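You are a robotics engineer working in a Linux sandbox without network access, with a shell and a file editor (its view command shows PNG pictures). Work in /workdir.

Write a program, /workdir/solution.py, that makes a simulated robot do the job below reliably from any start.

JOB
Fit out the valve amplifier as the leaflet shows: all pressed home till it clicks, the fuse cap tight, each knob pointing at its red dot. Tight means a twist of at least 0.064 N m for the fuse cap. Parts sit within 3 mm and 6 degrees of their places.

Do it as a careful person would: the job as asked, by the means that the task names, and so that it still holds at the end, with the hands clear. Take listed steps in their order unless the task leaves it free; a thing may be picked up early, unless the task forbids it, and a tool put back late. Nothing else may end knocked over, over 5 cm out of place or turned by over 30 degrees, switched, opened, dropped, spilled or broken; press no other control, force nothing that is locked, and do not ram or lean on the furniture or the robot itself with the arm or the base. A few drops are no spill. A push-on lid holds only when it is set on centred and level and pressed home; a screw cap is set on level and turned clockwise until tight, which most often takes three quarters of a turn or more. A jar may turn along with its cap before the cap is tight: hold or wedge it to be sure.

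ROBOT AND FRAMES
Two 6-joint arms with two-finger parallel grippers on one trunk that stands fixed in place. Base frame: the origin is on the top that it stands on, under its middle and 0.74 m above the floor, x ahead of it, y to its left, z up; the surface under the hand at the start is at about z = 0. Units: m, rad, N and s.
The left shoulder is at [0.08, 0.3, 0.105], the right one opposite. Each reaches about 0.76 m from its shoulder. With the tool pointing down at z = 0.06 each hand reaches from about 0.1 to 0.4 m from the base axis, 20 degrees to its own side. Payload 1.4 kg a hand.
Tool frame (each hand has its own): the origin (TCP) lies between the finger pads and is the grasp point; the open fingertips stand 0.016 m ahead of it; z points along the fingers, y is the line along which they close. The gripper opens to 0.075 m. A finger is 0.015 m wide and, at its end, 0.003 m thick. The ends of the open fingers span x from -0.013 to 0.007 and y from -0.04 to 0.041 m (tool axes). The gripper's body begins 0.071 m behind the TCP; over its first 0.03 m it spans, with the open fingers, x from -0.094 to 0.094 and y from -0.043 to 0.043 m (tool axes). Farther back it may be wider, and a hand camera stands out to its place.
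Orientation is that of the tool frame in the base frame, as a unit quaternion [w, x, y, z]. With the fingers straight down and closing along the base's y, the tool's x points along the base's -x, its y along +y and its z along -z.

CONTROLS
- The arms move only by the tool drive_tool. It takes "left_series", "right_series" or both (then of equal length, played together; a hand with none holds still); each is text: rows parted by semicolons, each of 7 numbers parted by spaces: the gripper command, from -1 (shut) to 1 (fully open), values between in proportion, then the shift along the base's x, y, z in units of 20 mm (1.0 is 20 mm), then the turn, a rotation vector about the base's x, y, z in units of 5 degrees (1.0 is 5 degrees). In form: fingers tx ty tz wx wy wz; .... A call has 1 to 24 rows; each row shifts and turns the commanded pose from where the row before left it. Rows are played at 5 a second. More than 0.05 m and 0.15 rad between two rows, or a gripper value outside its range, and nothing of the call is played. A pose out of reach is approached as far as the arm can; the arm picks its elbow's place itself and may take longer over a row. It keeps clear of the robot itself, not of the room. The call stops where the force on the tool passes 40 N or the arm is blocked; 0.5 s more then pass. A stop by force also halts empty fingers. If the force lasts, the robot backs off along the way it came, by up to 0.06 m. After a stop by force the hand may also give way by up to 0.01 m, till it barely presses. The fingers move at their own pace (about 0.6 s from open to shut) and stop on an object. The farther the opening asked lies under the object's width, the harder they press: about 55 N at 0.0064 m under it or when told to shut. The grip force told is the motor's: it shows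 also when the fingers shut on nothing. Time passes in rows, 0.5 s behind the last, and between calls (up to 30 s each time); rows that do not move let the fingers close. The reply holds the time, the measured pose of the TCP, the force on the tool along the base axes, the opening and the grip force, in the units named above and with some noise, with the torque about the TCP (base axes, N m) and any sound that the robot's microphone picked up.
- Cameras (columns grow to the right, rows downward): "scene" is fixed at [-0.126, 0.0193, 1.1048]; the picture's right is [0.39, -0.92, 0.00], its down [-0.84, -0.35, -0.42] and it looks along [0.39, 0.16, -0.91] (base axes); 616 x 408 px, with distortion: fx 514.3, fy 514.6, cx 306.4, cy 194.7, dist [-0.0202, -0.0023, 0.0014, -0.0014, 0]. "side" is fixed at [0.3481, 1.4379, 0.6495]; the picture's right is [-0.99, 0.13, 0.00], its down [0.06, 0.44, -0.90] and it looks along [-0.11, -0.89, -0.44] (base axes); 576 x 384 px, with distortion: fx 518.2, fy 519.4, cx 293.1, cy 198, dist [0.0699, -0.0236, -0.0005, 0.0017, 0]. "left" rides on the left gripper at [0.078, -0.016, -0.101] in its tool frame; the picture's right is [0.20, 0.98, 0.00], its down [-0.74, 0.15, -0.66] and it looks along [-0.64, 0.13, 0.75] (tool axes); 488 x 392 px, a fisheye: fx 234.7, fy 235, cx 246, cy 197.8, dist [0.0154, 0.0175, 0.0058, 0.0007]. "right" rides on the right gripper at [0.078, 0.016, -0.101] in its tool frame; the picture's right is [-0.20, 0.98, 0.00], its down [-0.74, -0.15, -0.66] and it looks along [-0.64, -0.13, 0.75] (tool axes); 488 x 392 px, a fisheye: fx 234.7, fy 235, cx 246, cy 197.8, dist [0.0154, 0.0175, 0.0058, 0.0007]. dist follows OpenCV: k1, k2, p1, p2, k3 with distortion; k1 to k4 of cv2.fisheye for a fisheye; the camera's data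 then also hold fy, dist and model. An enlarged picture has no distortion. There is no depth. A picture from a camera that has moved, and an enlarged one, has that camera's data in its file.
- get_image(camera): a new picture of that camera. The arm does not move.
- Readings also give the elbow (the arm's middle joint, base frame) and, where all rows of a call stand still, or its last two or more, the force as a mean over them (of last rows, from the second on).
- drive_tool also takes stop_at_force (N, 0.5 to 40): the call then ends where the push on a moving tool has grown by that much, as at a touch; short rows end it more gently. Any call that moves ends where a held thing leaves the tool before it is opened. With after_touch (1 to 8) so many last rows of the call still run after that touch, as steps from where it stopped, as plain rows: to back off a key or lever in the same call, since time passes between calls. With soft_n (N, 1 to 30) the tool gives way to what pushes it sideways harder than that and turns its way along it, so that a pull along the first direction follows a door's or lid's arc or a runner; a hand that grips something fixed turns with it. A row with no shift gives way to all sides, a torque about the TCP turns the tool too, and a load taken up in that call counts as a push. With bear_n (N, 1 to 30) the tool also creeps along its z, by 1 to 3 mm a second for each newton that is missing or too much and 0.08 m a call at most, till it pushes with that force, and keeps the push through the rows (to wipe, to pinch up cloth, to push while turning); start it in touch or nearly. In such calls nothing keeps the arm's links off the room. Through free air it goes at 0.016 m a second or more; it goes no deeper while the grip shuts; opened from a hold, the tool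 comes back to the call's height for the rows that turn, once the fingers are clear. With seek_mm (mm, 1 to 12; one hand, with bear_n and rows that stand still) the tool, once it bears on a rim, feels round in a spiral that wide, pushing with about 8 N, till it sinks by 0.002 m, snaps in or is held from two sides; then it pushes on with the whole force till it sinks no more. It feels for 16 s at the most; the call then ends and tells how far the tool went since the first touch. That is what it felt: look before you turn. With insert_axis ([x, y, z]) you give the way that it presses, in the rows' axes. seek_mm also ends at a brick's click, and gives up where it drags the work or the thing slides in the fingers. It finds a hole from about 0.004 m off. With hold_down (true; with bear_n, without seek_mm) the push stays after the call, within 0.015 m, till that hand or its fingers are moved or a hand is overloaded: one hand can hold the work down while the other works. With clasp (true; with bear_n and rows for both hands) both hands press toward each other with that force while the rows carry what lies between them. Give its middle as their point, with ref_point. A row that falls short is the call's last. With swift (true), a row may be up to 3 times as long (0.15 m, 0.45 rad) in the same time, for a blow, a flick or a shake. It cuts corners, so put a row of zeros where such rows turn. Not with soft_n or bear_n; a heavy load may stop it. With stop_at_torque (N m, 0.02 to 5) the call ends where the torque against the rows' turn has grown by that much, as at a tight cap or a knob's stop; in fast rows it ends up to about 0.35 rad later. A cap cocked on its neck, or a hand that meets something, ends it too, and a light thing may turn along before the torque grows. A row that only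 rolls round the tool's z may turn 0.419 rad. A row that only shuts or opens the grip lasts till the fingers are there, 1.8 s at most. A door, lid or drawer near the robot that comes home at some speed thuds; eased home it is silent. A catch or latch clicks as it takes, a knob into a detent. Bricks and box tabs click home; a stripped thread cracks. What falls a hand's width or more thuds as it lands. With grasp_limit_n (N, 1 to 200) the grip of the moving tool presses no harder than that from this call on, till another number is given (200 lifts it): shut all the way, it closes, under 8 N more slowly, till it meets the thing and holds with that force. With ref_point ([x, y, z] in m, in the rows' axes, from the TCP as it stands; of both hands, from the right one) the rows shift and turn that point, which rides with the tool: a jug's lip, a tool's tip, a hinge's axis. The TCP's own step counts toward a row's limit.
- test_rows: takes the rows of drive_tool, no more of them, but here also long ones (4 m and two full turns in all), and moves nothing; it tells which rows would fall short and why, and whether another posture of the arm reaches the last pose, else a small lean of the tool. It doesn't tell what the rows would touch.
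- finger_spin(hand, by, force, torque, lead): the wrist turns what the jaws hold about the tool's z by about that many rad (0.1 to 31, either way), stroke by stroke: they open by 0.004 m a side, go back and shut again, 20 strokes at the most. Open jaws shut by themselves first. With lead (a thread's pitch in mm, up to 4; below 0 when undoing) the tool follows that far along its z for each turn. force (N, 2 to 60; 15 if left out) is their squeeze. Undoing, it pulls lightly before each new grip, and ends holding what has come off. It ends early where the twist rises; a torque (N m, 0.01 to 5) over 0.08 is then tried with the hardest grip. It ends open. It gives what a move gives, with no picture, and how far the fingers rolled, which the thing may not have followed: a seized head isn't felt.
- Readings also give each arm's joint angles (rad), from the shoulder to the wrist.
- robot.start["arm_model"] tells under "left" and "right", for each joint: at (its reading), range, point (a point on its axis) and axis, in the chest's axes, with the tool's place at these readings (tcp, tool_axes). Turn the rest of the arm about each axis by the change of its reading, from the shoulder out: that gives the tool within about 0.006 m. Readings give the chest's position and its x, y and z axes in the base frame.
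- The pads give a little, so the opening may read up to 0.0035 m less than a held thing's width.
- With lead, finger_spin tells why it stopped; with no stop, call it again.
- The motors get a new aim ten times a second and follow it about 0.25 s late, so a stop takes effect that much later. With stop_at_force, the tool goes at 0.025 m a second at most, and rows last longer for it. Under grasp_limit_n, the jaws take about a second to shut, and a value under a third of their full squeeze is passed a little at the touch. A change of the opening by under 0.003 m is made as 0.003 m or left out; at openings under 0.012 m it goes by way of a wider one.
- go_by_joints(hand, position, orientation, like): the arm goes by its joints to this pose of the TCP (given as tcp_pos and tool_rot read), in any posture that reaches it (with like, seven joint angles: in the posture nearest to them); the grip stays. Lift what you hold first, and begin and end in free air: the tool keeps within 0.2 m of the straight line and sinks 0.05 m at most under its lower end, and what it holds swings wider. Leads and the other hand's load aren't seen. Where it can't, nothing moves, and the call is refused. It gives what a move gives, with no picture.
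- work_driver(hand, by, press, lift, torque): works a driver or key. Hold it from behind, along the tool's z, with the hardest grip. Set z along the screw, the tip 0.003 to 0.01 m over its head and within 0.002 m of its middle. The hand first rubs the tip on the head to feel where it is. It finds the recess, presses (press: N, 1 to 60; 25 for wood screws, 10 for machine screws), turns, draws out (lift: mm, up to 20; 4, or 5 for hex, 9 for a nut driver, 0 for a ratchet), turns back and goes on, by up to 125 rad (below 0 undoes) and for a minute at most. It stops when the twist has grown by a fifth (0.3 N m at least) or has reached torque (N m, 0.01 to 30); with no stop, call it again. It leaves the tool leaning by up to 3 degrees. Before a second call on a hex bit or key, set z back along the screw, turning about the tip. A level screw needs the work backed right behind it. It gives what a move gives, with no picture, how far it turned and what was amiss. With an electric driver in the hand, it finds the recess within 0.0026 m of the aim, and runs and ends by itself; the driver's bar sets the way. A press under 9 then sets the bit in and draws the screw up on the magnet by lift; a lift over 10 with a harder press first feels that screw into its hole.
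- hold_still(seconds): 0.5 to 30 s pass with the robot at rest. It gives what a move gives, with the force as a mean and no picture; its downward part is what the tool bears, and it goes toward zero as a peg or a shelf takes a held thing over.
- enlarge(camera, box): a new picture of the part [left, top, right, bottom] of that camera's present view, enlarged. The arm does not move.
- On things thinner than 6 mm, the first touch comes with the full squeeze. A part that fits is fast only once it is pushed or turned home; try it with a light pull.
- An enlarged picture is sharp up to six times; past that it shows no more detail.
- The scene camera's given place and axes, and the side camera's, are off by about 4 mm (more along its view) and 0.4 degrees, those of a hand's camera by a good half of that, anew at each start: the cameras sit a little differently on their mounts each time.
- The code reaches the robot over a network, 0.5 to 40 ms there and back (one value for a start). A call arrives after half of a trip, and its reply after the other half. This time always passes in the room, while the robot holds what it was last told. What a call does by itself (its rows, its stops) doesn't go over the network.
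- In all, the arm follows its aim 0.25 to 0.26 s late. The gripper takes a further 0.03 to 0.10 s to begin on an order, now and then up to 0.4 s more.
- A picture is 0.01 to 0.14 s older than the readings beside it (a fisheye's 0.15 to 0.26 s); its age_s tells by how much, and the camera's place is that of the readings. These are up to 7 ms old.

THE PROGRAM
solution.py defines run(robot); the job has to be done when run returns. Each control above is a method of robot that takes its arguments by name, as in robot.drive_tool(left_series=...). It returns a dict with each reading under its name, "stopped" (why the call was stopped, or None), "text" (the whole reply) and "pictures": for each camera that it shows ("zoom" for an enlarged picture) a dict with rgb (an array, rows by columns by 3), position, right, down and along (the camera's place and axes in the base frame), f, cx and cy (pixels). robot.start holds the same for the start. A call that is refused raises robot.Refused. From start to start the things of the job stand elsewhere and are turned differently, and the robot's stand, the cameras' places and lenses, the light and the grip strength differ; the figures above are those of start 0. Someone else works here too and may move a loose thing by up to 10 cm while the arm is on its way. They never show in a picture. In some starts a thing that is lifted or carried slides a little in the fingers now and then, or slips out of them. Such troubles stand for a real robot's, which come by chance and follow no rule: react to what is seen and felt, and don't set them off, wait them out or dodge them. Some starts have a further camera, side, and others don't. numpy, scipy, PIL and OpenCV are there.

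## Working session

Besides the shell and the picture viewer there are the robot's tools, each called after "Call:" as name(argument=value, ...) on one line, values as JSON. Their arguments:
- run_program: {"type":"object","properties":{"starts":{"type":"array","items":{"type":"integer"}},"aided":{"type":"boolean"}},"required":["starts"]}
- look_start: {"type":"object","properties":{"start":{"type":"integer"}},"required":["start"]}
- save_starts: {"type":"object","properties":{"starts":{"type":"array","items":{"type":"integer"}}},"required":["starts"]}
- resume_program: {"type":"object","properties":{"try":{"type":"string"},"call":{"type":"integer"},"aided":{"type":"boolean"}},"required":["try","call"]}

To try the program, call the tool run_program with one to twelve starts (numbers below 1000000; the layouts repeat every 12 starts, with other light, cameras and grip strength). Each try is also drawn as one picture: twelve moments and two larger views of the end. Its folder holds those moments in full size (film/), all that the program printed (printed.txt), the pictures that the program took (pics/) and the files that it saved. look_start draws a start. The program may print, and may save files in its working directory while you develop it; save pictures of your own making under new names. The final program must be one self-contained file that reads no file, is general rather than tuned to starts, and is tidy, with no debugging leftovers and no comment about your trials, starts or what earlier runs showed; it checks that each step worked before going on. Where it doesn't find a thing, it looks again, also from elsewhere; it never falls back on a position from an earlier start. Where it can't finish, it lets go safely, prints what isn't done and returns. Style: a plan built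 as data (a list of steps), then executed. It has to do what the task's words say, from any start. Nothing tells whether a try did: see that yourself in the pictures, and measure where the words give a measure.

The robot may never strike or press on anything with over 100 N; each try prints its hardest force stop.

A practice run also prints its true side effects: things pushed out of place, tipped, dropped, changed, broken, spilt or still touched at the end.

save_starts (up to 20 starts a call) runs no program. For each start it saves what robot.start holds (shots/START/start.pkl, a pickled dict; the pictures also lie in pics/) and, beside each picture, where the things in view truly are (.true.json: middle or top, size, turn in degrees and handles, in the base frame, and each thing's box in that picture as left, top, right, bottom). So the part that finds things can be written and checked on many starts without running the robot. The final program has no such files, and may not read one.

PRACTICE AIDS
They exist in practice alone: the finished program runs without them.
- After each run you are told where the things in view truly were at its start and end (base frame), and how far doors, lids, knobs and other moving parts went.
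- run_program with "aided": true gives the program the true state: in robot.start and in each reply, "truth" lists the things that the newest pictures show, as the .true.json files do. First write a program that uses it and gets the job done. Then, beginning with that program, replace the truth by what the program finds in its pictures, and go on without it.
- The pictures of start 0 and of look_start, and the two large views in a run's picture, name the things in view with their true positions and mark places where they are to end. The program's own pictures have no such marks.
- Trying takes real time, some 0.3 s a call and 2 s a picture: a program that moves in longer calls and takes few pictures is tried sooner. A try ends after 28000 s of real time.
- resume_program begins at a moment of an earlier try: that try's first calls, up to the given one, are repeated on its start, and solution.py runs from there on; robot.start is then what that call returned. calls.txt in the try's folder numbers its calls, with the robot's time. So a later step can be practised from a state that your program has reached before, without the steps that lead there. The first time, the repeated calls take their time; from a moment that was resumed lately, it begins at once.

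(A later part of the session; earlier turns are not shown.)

```bash
cd /workdir; cat src/[a-y]*.py > solution.py; python3 -m py_compile solution.py && echo ok; awk 'length>120' solution.py | wc -l; wc -l solution.py; cp solution.py dev/cand_036.py; sed -n 1560,2000p solution.py
```

```text
ok
0
2288 solution.py
            for opening in (0.045, OPEN):
                arm.set_opening(opening)
                arm.wait()
                arm.find_mount()
            arm.glide(arm.parked)
        for body in STANDS:
            if not self.locate(body, BENCH_AREA):
                raise Missing(f"the {body.name} is nowhere to be seen")
        self.locate(LEAFLET, np.array([(0.4, -0.75), (0.7, 0.75)]))


# ---------------------------------------------------------------- handling parts

# Where a part is to go. It first meets something at the height entry above there, and has to find
# its way in at the height catch, unless it is within lead of the axis. It may take about this force,
# and it slides the last bit of the way (spare) by itself.
Place = namedtuple("Place", "parent pose entry catch lead force spare cost", defaults=(0.0,) * 6)
Grasps = namedtuple("Grasps", "holds span play cost")
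Way = namedtuple("Way", "cost arm part grasp place setting span play", defaults=(None,) * 7)
PLAY = 0.014
APPROACH = 0.06
LIGHT = 2.0
HARDEST_GRIP = 200
IN_HAND = spread_of((1.2, 0.3, 1.2), (0.4, 2, 0.4))
SLID = spread_of((5, 0.3, 5), (0.4, 8, 0.4))
SPINS = frame(turn(2, YAWS))[:, None]
KNOB_FLATS = frame(turn(2, np.arange(16) * 22.5 * DEG))[:, None]


def stands(pose):
    return tilt_of(pose) < 30 * DEG


def top_holds(part_kind):
    """Holds from above. A knob is held by its flats, as it would roll between the fingers on its corners."""
    spins = KNOB_FLATS if part_kind is KNOB else SPINS
    return spins @ frame(pointing(0, np.arange(-30, 31, 10) * DEG), (0, 0, part_kind.hold))


def tips_at(point, R):
    """Tool poses with these axes whose fingertips' lower corners are level with a point and astride it."""
    corners = np.c_[-5.5 * np.tanh(6 * R[:, 2, 0]), np.zeros(len(R)), np.full(len(R), 16)] * MM
    return frame(R, point - np.einsum("nij,nj->ni", R, corners))


def low_holds(part_kind, pose, levels, heading, leans, spare=0.0):
    """Holds at these levels of a fallen part, with the fingertips well below its axis yet clear of the ground."""
    R = pointing(heading + np.arctan2(pose[1, 2], pose[0, 2]) + np.array([[0], [np.pi]]), leans * DEG).reshape(-1, 3, 3)
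    lowest = skin(part_kind, pose)[:, 2].min()
    ground = LEVELS[LEVELS < lowest + 0.006].max(initial=lowest) + min(3 * MM, 0.4 * part_kind.radius) + spare
    holds = inv(pose) @ np.concatenate([tips_at(np.r_[point[:2], max(point[2] - 0.012, ground)], R)
                                        for point in apply(pose, np.outer(levels, UP))])
    ends = [((end * UP - holds[:, :3, 3]) * holds[:, :3, 2]).sum(1) for end in (part_kind.low, part_kind.high)]
    return holds[np.min(ends, 0) > -0.05]


def grasps(part_kind, pose):
    """Sets of the tool's poses on a part that are worth trying. Within a column they differ by a spin of the part."""
    if stands(pose):
        holds = top_holds(part_kind)
        return [Grasps(holds, part_kind.width, PLAY, 0), Grasps(holds, part_kind.width, PLAY / 2, 6)]
    span, leans, lying = 2 * part_kind.radius, np.arange(-55, 56, 5), tilt_of(pose) < 150 * DEG
    holds = (SPINS[:1] if lying else SPINS) @ low_holds(part_kind, pose, part_kind.waists, 0, leans)
    found = [Grasps(holds, span, PLAY, 0), Grasps(holds, span, PLAY / 2, 4)]
    if lying and part_kind is not FUSE:
        rolled = low_holds(part_kind, pose, part_kind.waists, 0, leans, (span + PLAY / 2) / 2 * np.sin(YAWS[1]))
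        found.append(Grasps(SPINS[[1, -1]] @ rolled, span, PLAY / 2, 5))
    if abs(pose[2, 2]) < 0.25 and part_kind.low == 0:
        endwise = low_holds(part_kind, pose, [part_kind.high / 2], np.pi / 2, leans[1::2])
        found.append(Grasps(endwise[None], part_kind.high, min(PLAY, OPEN - part_kind.high), 2))
    return found


def clear_top(part_kind, pose, hold):
    """How far the hand must rise from a hold for the fingertips to stand well above the part."""
    return 0.028 + skin(part_kind, pose)[:, 2].max() - (pose @ hold)[..., 2, 3]


def centred(part_kind, pose):
    """A held part's pose, squared up and midway between the fingers."""
    axis, centre = pose[:3, 2], (pose @ middle(part_kind))[:3, 3]
    square = unit(axis * ((0, 1, 0) if abs(axis[1]) > 0.7 else (1, 0, 1)))
    return frame(swing(axis, square) @ pose[:3, :3], centre * (1, 0, 1)) @ inv(middle(part_kind))


def keyed(part, place):
    return part.kind is KNOB and place.parent is not TABLE


class Handler(Scout):
    """The robot as it picks parts up and sets them down."""

    def takings(self, arm, part, solids):
        """The sets of grasps by which an arm may take a part, each grasp with its cost."""
        if part.parent is arm:
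            yield Grasps(inv(part.pose)[None, None], part.span, PLAY, np.zeros((1, 1)))
        elif part.parent not in self.arms:
            pose = self.bench.pose_of(part)
            for holds, span, play, extra in grasps(part.kind, pose):
                tools, top = (pose @ holds).reshape(-1, 4, 4), clear_top(part.kind, pose, holds).ravel()
                cost = rate(arm, tools, (0, top / 2, top), span + play, solids, self.bench.landmarks(part.parent))
                cost += extra + 3 * np.arccos(-tools[:, 2, 2].clip(-1, 1)) ** 2
                yield Grasps(holds, span, play, cost.reshape(holds.shape[:2]))

    def best_way(self, parts, places):
        """The best arm, part, grasp, place and setting-down there; None if there is none."""
        bench, best = self.bench, Way(np.inf)
        for arm, part in itertools.product(self.arms, parts):
            solids = bench.obstacles(arm, [part])
            for (holds, span, play, taking), place in itertools.product(self.takings(arm, part, solids), places):
                goal, fixed = bench.pose_of(place), keyed(part, place)
                settings = holds if fixed else SPINS @ holds[0]
                cost = place.cost + np.broadcast_to(taking if fixed else taking.min(0), settings.shape[:2])
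                cost[(cost >= best.cost) | (abs((goal @ settings)[..., 2, 1]) > 0.14)] = np.inf
                worth = np.isfinite(cost)
                if worth.any():
                    top = np.maximum(place.entry + 0.015, clear_top(part.kind, goal, settings[worth]))
                    lifts = (place.spare, max(place.spare, place.entry), top)
                    cost[worth] += rate(arm, goal @ settings[worth], lifts, span + PLAY, solids,
                                        None if place.parent is TABLE else bench.landmarks(place.parent), place.force)
                j, k = np.unravel_index(np.argmin(cost), cost.shape)
                if cost[j, k] < best.cost:
                    grasp = holds[j if fixed else np.argmin(taking[:, k]), k]
                    best = Way(cost[j, k], arm, part, grasp, place, settings[j, k], span, play)
        return best if best.arm else None

    def choose(self, parts, places):
        """The best way that the controller allows, if a few tries find one."""
        for _ in range(10):
            way = self.best_way(parts, places)
            if way is None:
                return None
            arm = way.arm
            ends = [(self.bench.pose_of(way.place) @ way.setting, way.place.force)]
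            ends += [(self.bench.pose_of(way.part) @ way.grasp, 0)] * (way.part.parent is not arm)
            barred = [q for q, force in ((arm.posture_for(tool), force) for tool, force in ends)
                      if not arm.allows(pushing(q, force))]
            if not barred:
                break
            arm.shunned += barred
        return way

    def approach(self, arm, tool):
        """Goes to about APPROACH above a tool pose, from where the hand can see whether the way down is free."""
        self.park(but=arm)
        postures = [arm.posture_for(above(tool, share * APPROACH)) for share in (1.0, 0.7, 0.4, 0.0)]
        posture = next((q for q in postures if slack(q) > -0.12), None)
        if posture is None:
            raise Failure("a pose is out of reach")
        self.travel(arm, posture.clip(LOWEST + 0.04, HIGHEST - 0.04))

    def pictures(self, arm, part):
        """A wide picture and a close one of a part."""
        arm.wait()
        wide = arm.camera.wide()
        return [wide, arm.camera.close_up(wide, skin(part.kind, inv(arm.eye) @ self.bench.pose_of(part)))]

    def confirm(self, arm, body, pictures, but=()):
        if body is TABLE:
            self.bench.take_bearings(arm, pictures[0])
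        elif not self.bench.sight(arm, body, pictures, but):
            self.doubts.append(body)
            raise Failure(f"the {body.name} is not where it was")

    def see_loose(self, arm, part):
        """Finds the part that is about to be taken."""
        bench, pictures = self.bench, self.pictures(arm, part)
        if part.parent in STANDS:
            self.confirm(arm, part.parent, pictures, [part])
            bench.single_out(part, bench.pose_of(part), (1.5 * MM, 1.5 * MM, 2 * DEG, 0, 0, 0))
        else:
            bench.take_bearings(arm, pictures[0])
            self.belief.loosen(self.belief.index[part.parent.name][:3], (0.5 * MM, 0.5 * MM, DEG))
        if part.kind is KNOB and stands(bench.pose_of(part)):
            turned = pointer_turn(pictures[1], inv(arm.eye) @ bench.pose_of(part))
            self.belief.mean[self.belief.index[part.parent.name][2]] += turned * (abs(turned) > 15 * DEG)
        if not bench.sight(arm, part.parent, pictures[::-1]):
            bench.lose(part)
            self.doubts.append(min(STANDS, key=lambda body: norm(bench.pose(body)[:3, 3] - part.pose[:3, 3])))
            raise Failure(f"the {part.kind.name} is not where it was")

    def take(self, way, places):
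        def tool(height):
            return above(bench.pose_of(part) @ way.grasp, height)

        arm, part, bench = way.arm, way.part, self.bench
        arm.opening = way.span + way.play
        self.approach(arm, tool(clear_top(part.kind, bench.pose_of(part), way.grasp)))
        self.see_loose(arm, part)
        way = self.choose([part], places)
        if way is None or way.arm is not arm:
            return
        arm.opening, part.span = way.span + way.play, way.span
        top = clear_top(part.kind, bench.pose_of(part), way.grasp)
        self.travel(arm, arm.posture_for(tool(top + 0.004)))
        for height in (top - 0.008, 0.002, -0.0015 * (part.kind is FUSE and not stands(bench.pose_of(part)))):
            self.see_loose(arm, part)
            if arm.reach(tool(height)) > 0.003:
                raise Failure(f"the hand does not get to the {part.kind.name}")
        arm.set_opening(0, grasp_limit_n=HARDEST_GRIP)
        arm.wait(2)
        bench.move(part, arm, centred(part.kind, inv(arm.tool) @ bench.pose_of(part)))
        if not self.check_grip(arm) or arm.width > max(part.span, 2 * part.kind.radius) + 0.002:
            bench.lose(part)
            arm.set_opening(part.span + PLAY)
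            raise Failure(f"the fingers missed the {part.kind.name}")
        part.times_taken, part.times_found = part.times_taken + 1, 0
        if not arm.comes_away():
            raise Failure(f"the {part.kind.name} is stuck fast")
        arm.rise(max(top - FIRST_LIFT, 0.01))

    def check_grip(self, arm):
        """Tells whether the arm still has its part; if not, the part is lost and may have upset others."""
        part = self.bench.parts_on(arm)[0]
        if arm.width < min(part.kind.width, part.span) - 0.0045:
            self.bench.lose(part)
            self.doubts += [body for body in (BOARD, BLOCK) if self.bench.parts_on(body)
                            and norm(self.bench.pose(body)[:3, 3] - part.pose[:3, 3]) < 0.3]
        return part.parent is arm

    def watch(self, way):
        """Finds the place and the held part in one view. Only a clearly better fit shows that the part has slid."""
        arm, part = way.arm, way.part
        pictures = self.pictures(arm, part)
        if not self.check_grip(arm):
            raise Failure(f"the {part.kind.name} slipped out")
        self.confirm(arm, way.place.parent, pictures)
        prior, covers = centred(part.kind, part.pose), self.bench.covers(arm.eye, arm, [part, *self.bench.bodies])
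        seen, carry, fits = inv(arm.mount) @ prior, carry_spread(inv(prior)), []
        for spread, start, handicap in ((IN_HAND, seen, 0), (IN_HAND, None, 0.12), (SLID, None, 0.2)):
            spread = carry @ spread @ carry.T + spread_of((0, 0, 0), (0, 0, 4))
            fit = fit_shape(pictures[::-1], part.kind.shape, seen, spread, covers, start)
            fits.append((fit.share - handicap, fit))
        _, fit = max(fits, key=lambda pair: pair[0])
        if fit.share > 0.25:
            part.pose = arm.mount @ fit.pose

    def aim(self, way, height, turned=0.0):
        """The tool pose that has the held part on its place's axis at this height."""
        goal, part = above(self.bench.pose_of(way.place), height) @ flat(0, 0, turned), way.part
        if keyed(part, way.place):
            return goal @ inv(part.pose)
        R = (goal @ way.setting)[:3, :3]
        R = swing(R @ part.pose[:3, 2], goal[:3, 2]) @ R
        return frame(R, goal[:3, 3] - R @ part.pose[:3, 3])

    def offset(self, way):
        """How far the part's foot is from its place."""
        return self.bench.pose_of(way.part)[:3, 3] - self.bench.pose_of(way.place)[:3, 3]

    def bring(self, part, places):
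        """Carries a held part to just above the best of the places and gives the way chosen."""
        for first in (True, False):
            way = self.choose([part], places)
            if way is None:
                raise Failure(f"the {part.kind.name} can't be set down as it is held")
            if first:
                self.approach(way.arm, self.aim(way, way.place.entry + 0.015))
            else:
                self.travel(way.arm, way.arm.posture_for(self.aim(way, way.place.entry + 0.015)))
            self.watch(way)
        arm, entry, catch = way.arm, way.place.entry, way.place.catch
        arm.reach(self.aim(way, entry + 0.005))
        self.watch(way)
        if catch < entry:
            arm.reach(self.aim(way, entry + 0.002))
            arm.slide(self.aim(way, catch + 0.006), pace=0.004)
            self.watch(way)
        if self.offset(way)[2] > catch + 0.012 or arm.reach(self.aim(way, catch + 0.003)) > 0.005:
            raise Failure(f"the {part.kind.name} catches on something")
        return way

    def push(self, way, force, trim=0.0, stir=0.0):
        """Aims the held part at its place's axis, as deep as it is now, and pushes it down with this force.

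        A share (trim) of what it is off is made up for good; stir is the radius of a spiral that closes on the axis.
        Gives how far it sank.
        """
        off = self.offset(way)
        tool = self.aim(way, off[2])
        spiral = [shift(*(stir * k / 20 * np.array([np.cos(k), np.sin(k), 0]))) @ tool for k in range(20, 0, -1)]
        way.arm.lean((spiral if stir else []) + [tool], force, -trim * off * (1, 1, 0))
        return off[2] - self.offset(way)[2]

    def sink(self, way):
        """Lets the held part down until it bears lightly on something."""
        rests = 0
        while rests < 2 and self.offset(way)[2] > -0.006:
            sunk = self.push(way, LIGHT + 0.5 * rests, trim=0.5 * (rests == 0))
            rests = 0 if sunk > 0.7 * MM else rests + 1

    def gives(self, way, force):
        """Whether a part that is held up near its place's axis goes in under a firmer push, and so isn't on the rim."""
        for firmer in range(4, force + 1, 2):
            self.push(way, firmer)
        given = self.offset(way)[2] < way.place.catch - 1.2 * MM
        self.push(way, force / 2)
        return given

    def enter(self, way):
        """Lets the held part down onto its place and feels round, pressing lightly, until it is in."""
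        place, inside = way.place, max(way.place.catch - 1.7 * MM, 0.6 * way.place.catch)
        for count, stir in enumerate((0, 3, 4, 4, 5, 5, 6, 3, 4, 5, 6)):
            if stir and count % 2 == 0:
                self.watch(way)
            if stir:
                self.push(way, LIGHT, trim=0.7, stir=stir * MM)
            self.sink(way)
            aside, sunk = norm(self.offset(way)[:2]), self.offset(way)[2] < inside
            if sunk and aside > 0.005 and place.catch:
                break
            if sunk or not place.catch or aside < place.lead and (not place.force or self.gives(way, 12 + count)):
                return
        way.arm.relax()
        if way.arm.comes_away():
            raise Failure(f"the {way.part.kind.name} does not go in")

    def release(self, way):
        """Takes the load off the part, lets go of it and lifts the hand clear. On the table it may roll or rock."""
        arm, part, place = way.arm, way.part, way.place
        arm.relax()
        arm.set_opening(part.span + PLAY)
        arm.wait()
        self.bench.move(part, None if place.parent is TABLE else place.parent, place.pose)
        arm.rise(clear_top(part.kind, self.bench.pose_of(part), way.setting) + 0.03 * (place.parent is TABLE))

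    def homes(self, part):
        """The free places in the stock where a part can stand."""
        places = []
        for other, body, *spot in STOCK:
            if other.low == part.kind.low and (other is FUSE) == (part.kind is FUSE):
                depth, pose = -part.kind.low - spot[2] * MM, shift(*np.array(spot) * MM)
                points = skin(part.kind, self.bench.pose(body) @ pose)
                if self.bench.gap(np.maximum(points, (-np.inf, -np.inf, (TRAY + 3) * MM)), [part]).min() > 0:
                    yaws = YAWS[::6] if part.kind is KNOB else [0]
                    places += [Place(body, pose @ flat(0, 0, yaw), depth, depth, lead=MM, spare=depth / 4)
                               for yaw in yaws]
        return places

    def onward(self, part, places, next_places):
        """Those of the places from which a part can go on to one of the next places, each with the cost of that."""
        parent, pose, found = part.parent, part.pose, []
        for place in places:
            part.parent, part.pose = place.parent, place.pose
            way = self.best_way([part], next_places)
            found += [place._replace(cost=place.cost + way.cost)] if way else []
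        part.parent, part.pose = parent, pose
        return sorted(found, key=lambda place: place.cost)

    def stopovers(self, part, goal):
        """Where a part can stand on its way to a goal. A fallen one with a flat foot rights itself from a tilt."""
        if stands(self.bench.pose_of(part)) or part.kind.low or part.kind is FUSE:
            return self.onward(part, self.homes(part), [goal])
        return self.beds(part, 0.4 * np.arctan(2 * part.kind.radius / part.kind.high))

    def bare_spots(self, part):
        """Spots of the table that are clear of all known things, and how cluttered each looks."""
        spots = np.array(list(itertools.product(np.arange(0.05, 0.46, 0.035), np.arange(-0.7, 0.71, 0.035), [0])))
        rings = np.concatenate([radius * turn(2, YAWS[::2])[:, 0] for radius in (0.02, 0.05, 0.08)])
        room = (0.015 + length(part.kind) / 2) * np.r_[turn(2, YAWS[::2])[:, 0], [(0, 0, 0)]] + 0.01 * UP
        spots = spots[self.bench.gap(spots[:, None] + room, [part]).min(1) > 0.005]
        tones = self.memory.sample(self.memory.project(apply(inv(self.memory.pose), spots[:, None] + rings)))
        return spots, (norm((tones - np.median(tones, (0, 1))) * (0.5, 1, 1)) > 0.33).mean(1)

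    def beds(self, part, tilt=None):
        """Places on the table for a part at this tilt, or else lying, where the hand has room to come at it aslant."""
        start, headings = self.bench.pose_of(part)[:3, 3], YAWS[::2]
        if tilt is None:
            tilt = (105 if tilt_of(self.bench.pose_of(part)) > 135 * DEG else 90) * DEG
        arm = min(self.arms, key=lambda arm: norm(start - arm.base) * (part.parent is not arm))
        spots, clutter = self.bare_spots(part)
        slants = pointing(headings[:, None] + (0, np.pi), np.array([35, -35]) * DEG)
        tools = frame(slants, spots[:, None, None] + 0.025 * UP)
        costs = rate(arm, tools.reshape(-1, 4, 4), (0, 0.05), part.kind.width + PLAY, self.bench.obstacles(arm, [part]))
        costs = costs.reshape(tools.shape[:3]).min(2).T + 5 * norm(spots - start) + 15 * clutter
        places = [Place(TABLE, flat(*spots[k, :2], heading + np.pi * (tilt > 1)) @ tipped(part.kind, tilt),
                        spare=3 * MM, cost=cost[k] / 2)
                  for heading, cost in zip(headings, costs) for k in np.argsort(cost)[:3] if cost[k] < np.inf]
        return sorted(places, key=lambda place: place.cost)

    def strokes(self, arm, part, way):
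        """The strokes by which an arm's shut fingertips may push a part along a direction, as (cost, tool, length)."""
        def free(far):
            return bench.room(part.kind, shift(*far * way) @ pose, [part]) > 0.7 * radius

        bench, pose, radius = self.bench, self.bench.pose_of(part), part.kind.radius
        centre, points, others = (pose @ middle(part.kind))[:3, 3], skin(part.kind, pose), bench.obstacles(arm, [part])
        lengths = list(itertools.takewhile(free, np.arange(1, 11) * 0.015))
        level = max(points[:, 2].min() + 0.004, centre[2] - 0.008)
        behind = np.r_[centre[:2], level] + (((points - centre) @ way).min() - 0.012) * way
        R = pointing(YAWS[:, None], np.arange(-30, 31, 15) * DEG).reshape(-1, 3, 3)
        tools = np.concatenate([tips_at(behind + side * radius * np.cross(UP, way), R) for side in (0, -0.5, 0.5)])
        costs = rate(arm, tools, (0, 0.02, 0.05), 0, bench.obstacles(arm)) if lengths else [np.inf]
        for far in lengths:
            good = np.flatnonzero(np.isfinite(costs))
            if len(good):
                ends = shift(*(far + 0.008) * way) @ tools[good]
                costs[good] = np.maximum(costs[good], rate(arm, ends, (0, 0.03), 0, others))
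                yield costs.min() + 15 * far, tools[np.argmin(costs)], far

    def sweep(self, part):
        """Pushes a part that the fingers can't get round to where they can."""
        def tool(height):
            return above(bench.pose_of(part) @ hold, height)

        bench, best = self.bench, (np.inf,)
        start, pose = part.pose, bench.pose_of(part)
        for way, arm in itertools.product((bench.pose(CHASSIS)[:3, :3] @ turn(2, YAWS))[:, :, 0], self.arms):
            for cost, first, far in self.strokes(arm, part, way):
                if cost < best[0]:
                    part.pose = start @ inv(pose) @ shift(*far * way) @ pose
                    cost += min(found.cost.min(initial=np.inf) for taker in self.arms
                                for found in self.takings(taker, part, bench.obstacles(taker, [part])))
                    part.pose = start
                    best = min(best, (cost, arm, inv(pose) @ first, (far + 0.008) * way), key=lambda option: option[0])
        if not np.isfinite(best[0]):
            raise Missing(f"the {part.kind.name} can't be reached")
        _, arm, hold, stroke = best
        arm.opening = 0
        self.approach(arm, tool(0.04))
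        for height in (0.06, 0.03):
            arm.wait()
            bench.take_bearings(arm, arm.camera.wide())
            arm.reach(tool(height))
        arm.slide(tool(0), pace=0.004)
        arm.slide(shift(*stroke) @ tool(0), pace=0.004)
        bench.move(part, None, shift(*stroke) @ bench.pose_of(part))
        part.times_found = 0
        arm.rise(0.08)


# ---------------------------------------------------------------- the job

STRONGEST_PUSH = 37
TIGHT = 0.064
RUNNING_GRIP = 35
STROKE = np.arange(16) * 5 * DEG
AWKWARD = 7
CLEAR_HEIGHT = 0.23
PATIENCE = 4000
```

```bash
cd /workdir; sed -n 2000,2300p solution.py
```

```text
class Fitter(Handler):
    """The robot as it fits the amplifier out."""

    def __init__(self, robot):
        super().__init__(robot)
        self.tries_left, self.planned, self.mishaps, self.stuck = 0, [], Counter(), False

    def press(self, way):
        """Pushes a part in, harder and harder, until it clicks."""
        if way.part.kind is KNOB:
            for _ in range(2):
                self.watch(way)
                self.push(way, LIGHT)
        force = LIGHT
        while not way.arm.clicked and force < STRONGEST_PUSH:
            force = min(force + 2, STRONGEST_PUSH)
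            try:
                self.push(way, force)
            except Failure:
                break
        self.push(way, force / 2)
        if not way.arm.clicked:
            raise Failure(f"the {way.part.kind.name} does not click home")

    def drop_in(self, way):
        """Eases a part that slides in freely as far down as the fingers let it go."""
        for force, stir in ((4, 0), (4, 3), (4, 3), (7, 0), (10, 0), (5, 0)):
            self.push(way, force, stir=stir * MM * (self.offset(way)[2] > 0.003))
        if self.offset(way)[2] > way.place.spare + 0.003:
            raise Failure(f"the {way.part.kind.name} does not go down")

    def start_thread(self, way):
        """Gives the cap as much of a first stroke as the hand has room for."""
        self.push(way, 4)
        if self.offset(way)[2] > 0.002:
            raise Failure("the fuse cap does not go onto its neck")
        tools = np.array([self.aim(way, 0, -angle) for angle in STROKE])
        cost = rate(way.arm, tools, (0, 0.03), way.part.kind.width + PLAY, self.bench.obstacles(way.arm))
        room = np.argmin(np.r_[cost < cost[0] + 4, False])
        if room:
            way.arm.lean(tools[:room], LIGHT)

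    def wrench(self, place):
        """The best arm and hold for turning the cap through whole strokes."""
        cap, options = next(part for part in self.bench.parts if part.kind is CAP), []
        holds = top_holds(CAP)
        for arm in self.arms:
            cost = rate(arm, self.bench.pose_of(place) @ holds.reshape(-1, 4, 4), (0, 0.03), CAP.width + PLAY,
                        self.bench.obstacles(arm, [cap]), self.bench.landmarks(CHASSIS), 3).reshape(holds.shape[:2])
            cost = np.max([np.roll(cost, k, 0) for k in range(round(STROKE[-1] / YAWS[1]) + 1)], 0)
            cost += 20 * np.arccos(-holds[..., 2, 2].clip(-1, 1)) ** 2
            hold = holds[np.unravel_index(np.argmin(cost), cost.shape)]
            options.append(Way(cost.min(), arm, cap, hold, place, hold))
        way = min(options, key=lambda option: option.cost)
        if not np.isfinite(way.cost):
            raise Failure("there is no room to turn the fuse cap")
        return way

    def tighten(self, step):
        """Turns the cap clockwise, stroke by stroke, until it stops, and then draws it tight."""
        def tool(angle=0.0):
            return self.bench.pose_of(step.place) @ flat(0, 0, -angle) @ way.grasp

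        def go_to(height):
            self.confirm(arm, CHASSIS, [arm.camera.wide()])
            if arm.reach(above(tool(), height), tries=3) > 0.004:
                raise Failure("the hand does not get to the fuse cap")

        def take_hold(force):
            arm.reach(tool(), tries=2)
            go_to(0)
            arm.set_opening(0, grasp_limit_n=force)
            arm.wait(3)
            if arm.width < CAP.width - 0.006:
                self.bench.lose(way.part)
            if abs(arm.width - CAP.width) > 0.004:
                raise Failure("the fingers missed the fuse cap")

        def twist_through(angles, force=LIGHT):
            arm.lean([tool(angle) for angle in angles], force)
            return arm.mean_torque(6)

        def let_go():
            arm.relax()
            arm.set_opening(CAP.width + PLAY)

        way = self.wrench(step.place)
        arm, top = way.arm, clear_top(CAP, step.place.pose, way.grasp) + 0.005
        arm.opening = CAP.width + PLAY
        self.approach(arm, above(tool(), top))
        arm.wait()
        self.confirm(arm, CHASSIS, [arm.camera.wide()])
        self.travel(arm, arm.posture_for(above(tool(), top)))
        for height in (top - 0.008, 0):
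            arm.wait()
            go_to(height)
        idle = twist_through(STROKE, 0)
        for _ in range(24):
            take_hold(RUNNING_GRIP)
            stopped = twist_through(STROKE) > idle + 0.06
            let_go()
            if stopped:
                take_hold(HARDEST_GRIP)
                tight = any(twist_through([angle]) > idle + TIGHT + 0.04 for angle in np.arange(1, 9) * DEG)
                let_go()
                if tight:
                    way.part.pose = step.place.pose
                    way.part.steps_done.append(step.label)
                    return arm.rise(top)
        raise Failure("the fuse cap does not get tight")

    def inspect(self, way):
        """Checks that the part sits at its place, now that the hand has let go."""
        arm, part = way.arm, way.part
        pictures = self.pictures(arm, part)
        self.confirm(arm, CHASSIS, pictures, [part])
        there, miss = self.bench.gauge(arm, part, pictures)
        if not there:
            self.bench.lose(part)
            raise Failure(f"the {part.kind.name} is not at its place")
        if norm(miss[:3]) > 2.8 * MM or norm(miss[3:6 if part.kind is KNOB else 5]) > 4.5 * DEG:
            part.pose = part.pose @ nudge(miss)
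            raise Failure(f"the {part.kind.name} does not sit right")

    def fit(self, part, step):
        way = self.bring(part, [step.place])
        way.arm.clicked = False
        self.enter(way)
        step.finish(self, way)
        self.release(way)
        self.inspect(way)
        part.steps_done.append(step.label)

    def put_down(self, part, goal=None):
        """Sets a held part down as planned, or else handy for its goal, or else wherever it can be."""
        for find_places in (lambda: self.planned, lambda: self.stopovers(part, goal) if goal else [],
                            lambda: self.homes(part), lambda: self.beds(part), lambda: self.beds(part, 0)):
            places = find_places()
            if self.best_way([part], places):
                break
        way = self.bring(part, places)
        self.enter(way)
        self.release(way)

    def fetch(self, parts, goal):
        """Takes the handiest part: for fitting it if that can be done well, else for setting it down handier."""
        standing = [part for part in parts if stands(self.bench.pose_of(part))]
        parts = [part for part in parts if part.times_taken][:1] or standing or parts[:1]
        upright = parts[0] in standing
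        places = [goal] if upright else self.stopovers(parts[0], goal)
        way = self.choose(parts, places)
        for part in parts:
            if way is None or way.cost > AWKWARD * (1 + part.times_taken + (not upright)):
                others = self.stopovers(part, goal) if upright else self.onward(part, self.beds(part), places)
                other = self.choose([part], others)
                if other and (way is None or other.cost < way.cost):
                    way, places = other, others
        if way is None:
            return self.sweep(parts[0])
        self.tries_left, self.planned = (2, []) if way.place is goal else (0, places)
        self.take(way, places)

    def install(self, step):
        """Makes the next move toward fitting one more part."""
        held = [part for part in self.bench.parts if part.parent in self.arms]
        if held and self.tries_left:
            self.tries_left -= 1
            self.fit(held[0], step)
        elif held:
            self.put_down(held[0], step.place)
        elif self.bench.parts_on(None):
            self.hunt(self.bench.parts_on(None)[0])
        else:
            loose = [part for part in self.bench.parts if part.kind is step.kind and not part.steps_done]
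            self.fetch(loose, step.place)

    def back_off(self):
        """After a mishap, takes the load off each hand and lifts it clear, with what it holds unless that is stuck."""
        for arm in self.arms:
            room, held = min(0.07, CLEAR_HEIGHT - arm.tool[2, 3]), self.bench.parts_on(arm)
            low = room > 0.01
            if low:
                arm.shunned.append(arm.q)
            if low or held:
                arm.relax()
            if held and self.check_grip(arm) and low:
                if arm.comes_away():
                    room -= FIRST_LIFT
                else:
                    self.bench.lose(held[0])
            if (low or held) and not self.bench.parts_on(arm):
                arm.set_opening(max(arm.opening, arm.width + PLAY * (arm.opening == 0)))
            if room > 0.01:
                arm.rise(room, pace=0.005)

    def is_next(self, step):
        return self.remaining()[:1] == [step]

    def remaining(self):
        """The steps of the plan that aren't done or have come undone."""
        return [step for step in PLAN if not any(step.label in part.steps_done for part in self.bench.parts)]

    def carry_out(self, step):
        """Works at a step, through mishaps, for as long as it is the next one. Tells whether the work can go on."""
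        deadline, outdated = self.clock() + PATIENCE, not (self.memory and self.bench.parts_on(None))
        for arm in self.arms:
            arm.shunned.clear()
        while self.is_next(step):
            if self.mishaps[step.label] >= 15 or self.clock() > deadline:
                return False
            try:
                if self.stuck:
                    self.stuck = False
                    self.back_off()
                if outdated:
                    self.memory, outdated = self.overview(), False
                if self.doubts:
                    self.look_over(self.doubts[0])
                    del self.doubts[0]
                else:
                    step.action(self, step)
            except (Failure, self.robot.Refused) as trouble:
                print(f"{step.label}: {trouble}")
                self.mishaps[step.label] += 5 if isinstance(trouble, Missing) else 1
                self.stuck = True
        return True

    def let_go(self, part):
        """Lowers a held part as far as there is room under it and lets go of it there."""
        arm = part.parent
        tools = above(arm.tool, -np.arange(0, 0.4, 0.003))
        postures = arm.posture_for(tools)
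        gaps = clearances(arm, postures, self.outline(arm), self.bench.obstacles(arm))
        free = (gaps.min(1) > 0) & (slack(postures) > 0)
        arm.slide(tools[np.argmin(np.r_[free[1:], False])], pace=0.005)
        arm.set_opening(arm.width + PLAY)
        self.bench.lose(part)
        arm.rise(0.1)

    def withdraw(self):
        """Lifts the hands clear, puts down whatever is still held and takes both arms out of the way."""
        for get_rid in (self.put_down, self.put_down, self.let_go, self.let_go):
            try:
                self.back_off()
                for part in [part for part in self.bench.parts if part.parent in self.arms]:
                    get_rid(part)
                return self.park()
            except (Failure, self.robot.Refused) as trouble:
                print(trouble)


def seat(spot, level, entry, catch=None, lead=0.0, force=30, spare=0.0):
    """A place on the chassis, given in mm."""
    pose = shift(*np.array([*spot, level]) * MM)
    return Place(CHASSIS, pose, entry * MM, (catch or entry) * MM, lead * MM, force, spare * MM)


Step = namedtuple("Step", "label kind place finish action", defaults=(Fitter.install,))
PLAN = [
    Step("rectifier valve", RECTIFIER, seat(OCTAL_SOCKETS[2], 11.05, 10, lead=0.8), Fitter.press),
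    Step("middle output valve", OUTPUT, seat(OCTAL_SOCKETS[1], 11.05, 10, lead=0.8), Fitter.press),
    Step("left output valve", OUTPUT, seat(OCTAL_SOCKETS[0], 11.05, 10, lead=0.8), Fitter.press),
    Step("inner preamp valve", PREAMP, seat(NOVAL_SOCKETS[1], 11.34, 7, lead=0.8), Fitter.press),
    Step("outer preamp valve", PREAMP, seat(NOVAL_SOCKETS[0], 11.34, 7, lead=0.8), Fitter.press),
    Step("inner shield", SHIELD, seat(NOVAL_SOCKETS[1], 1.7, 60, catch=9.6), Fitter.press),
    Step("outer shield", SHIELD, seat(NOVAL_SOCKETS[0], 1.7, 60, catch=9.6), Fitter.press),
    Step("fuse", FUSE, seat(FUSE_HOLDER, 2.2, 18.2, force=6, spare=7), Fitter.drop_in),
    Step("fuse cap", CAP, seat(FUSE_HOLDER, 18, 16.5, catch=2.4, force=3), Fitter.start_thread),
    Step("tightening the fuse cap", CAP, seat(FUSE_HOLDER, 13.5, 0), None, Fitter.tighten),
    Step("pilot lens", LENS, seat(LAMP, 2.65, 8.4), Fitter.press),
    Step("left knob", KNOB, seat(SHAFTS[0], 2.64, 11), Fitter.press),
    Step("middle knob", KNOB, seat(SHAFTS[1], 2.64, 11), Fitter.press),
    Step("right knob", KNOB, seat(SHAFTS[2], 2.64, 11), Fitter.press),
]


def run(robot):
    fitter = Fitter(robot)
    try:
        fitter.survey()
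        while fitter.remaining() and fitter.carry_out(fitter.remaining()[0]):
            pass
    except (Failure, robot.Refused) as trouble:
        print(trouble)
    fitter.withdraw()
    undone = ", ".join(step.label for step in fitter.remaining())
    print(f"Not done: {undone}" if undone else "The amplifier is fitted out.")
```

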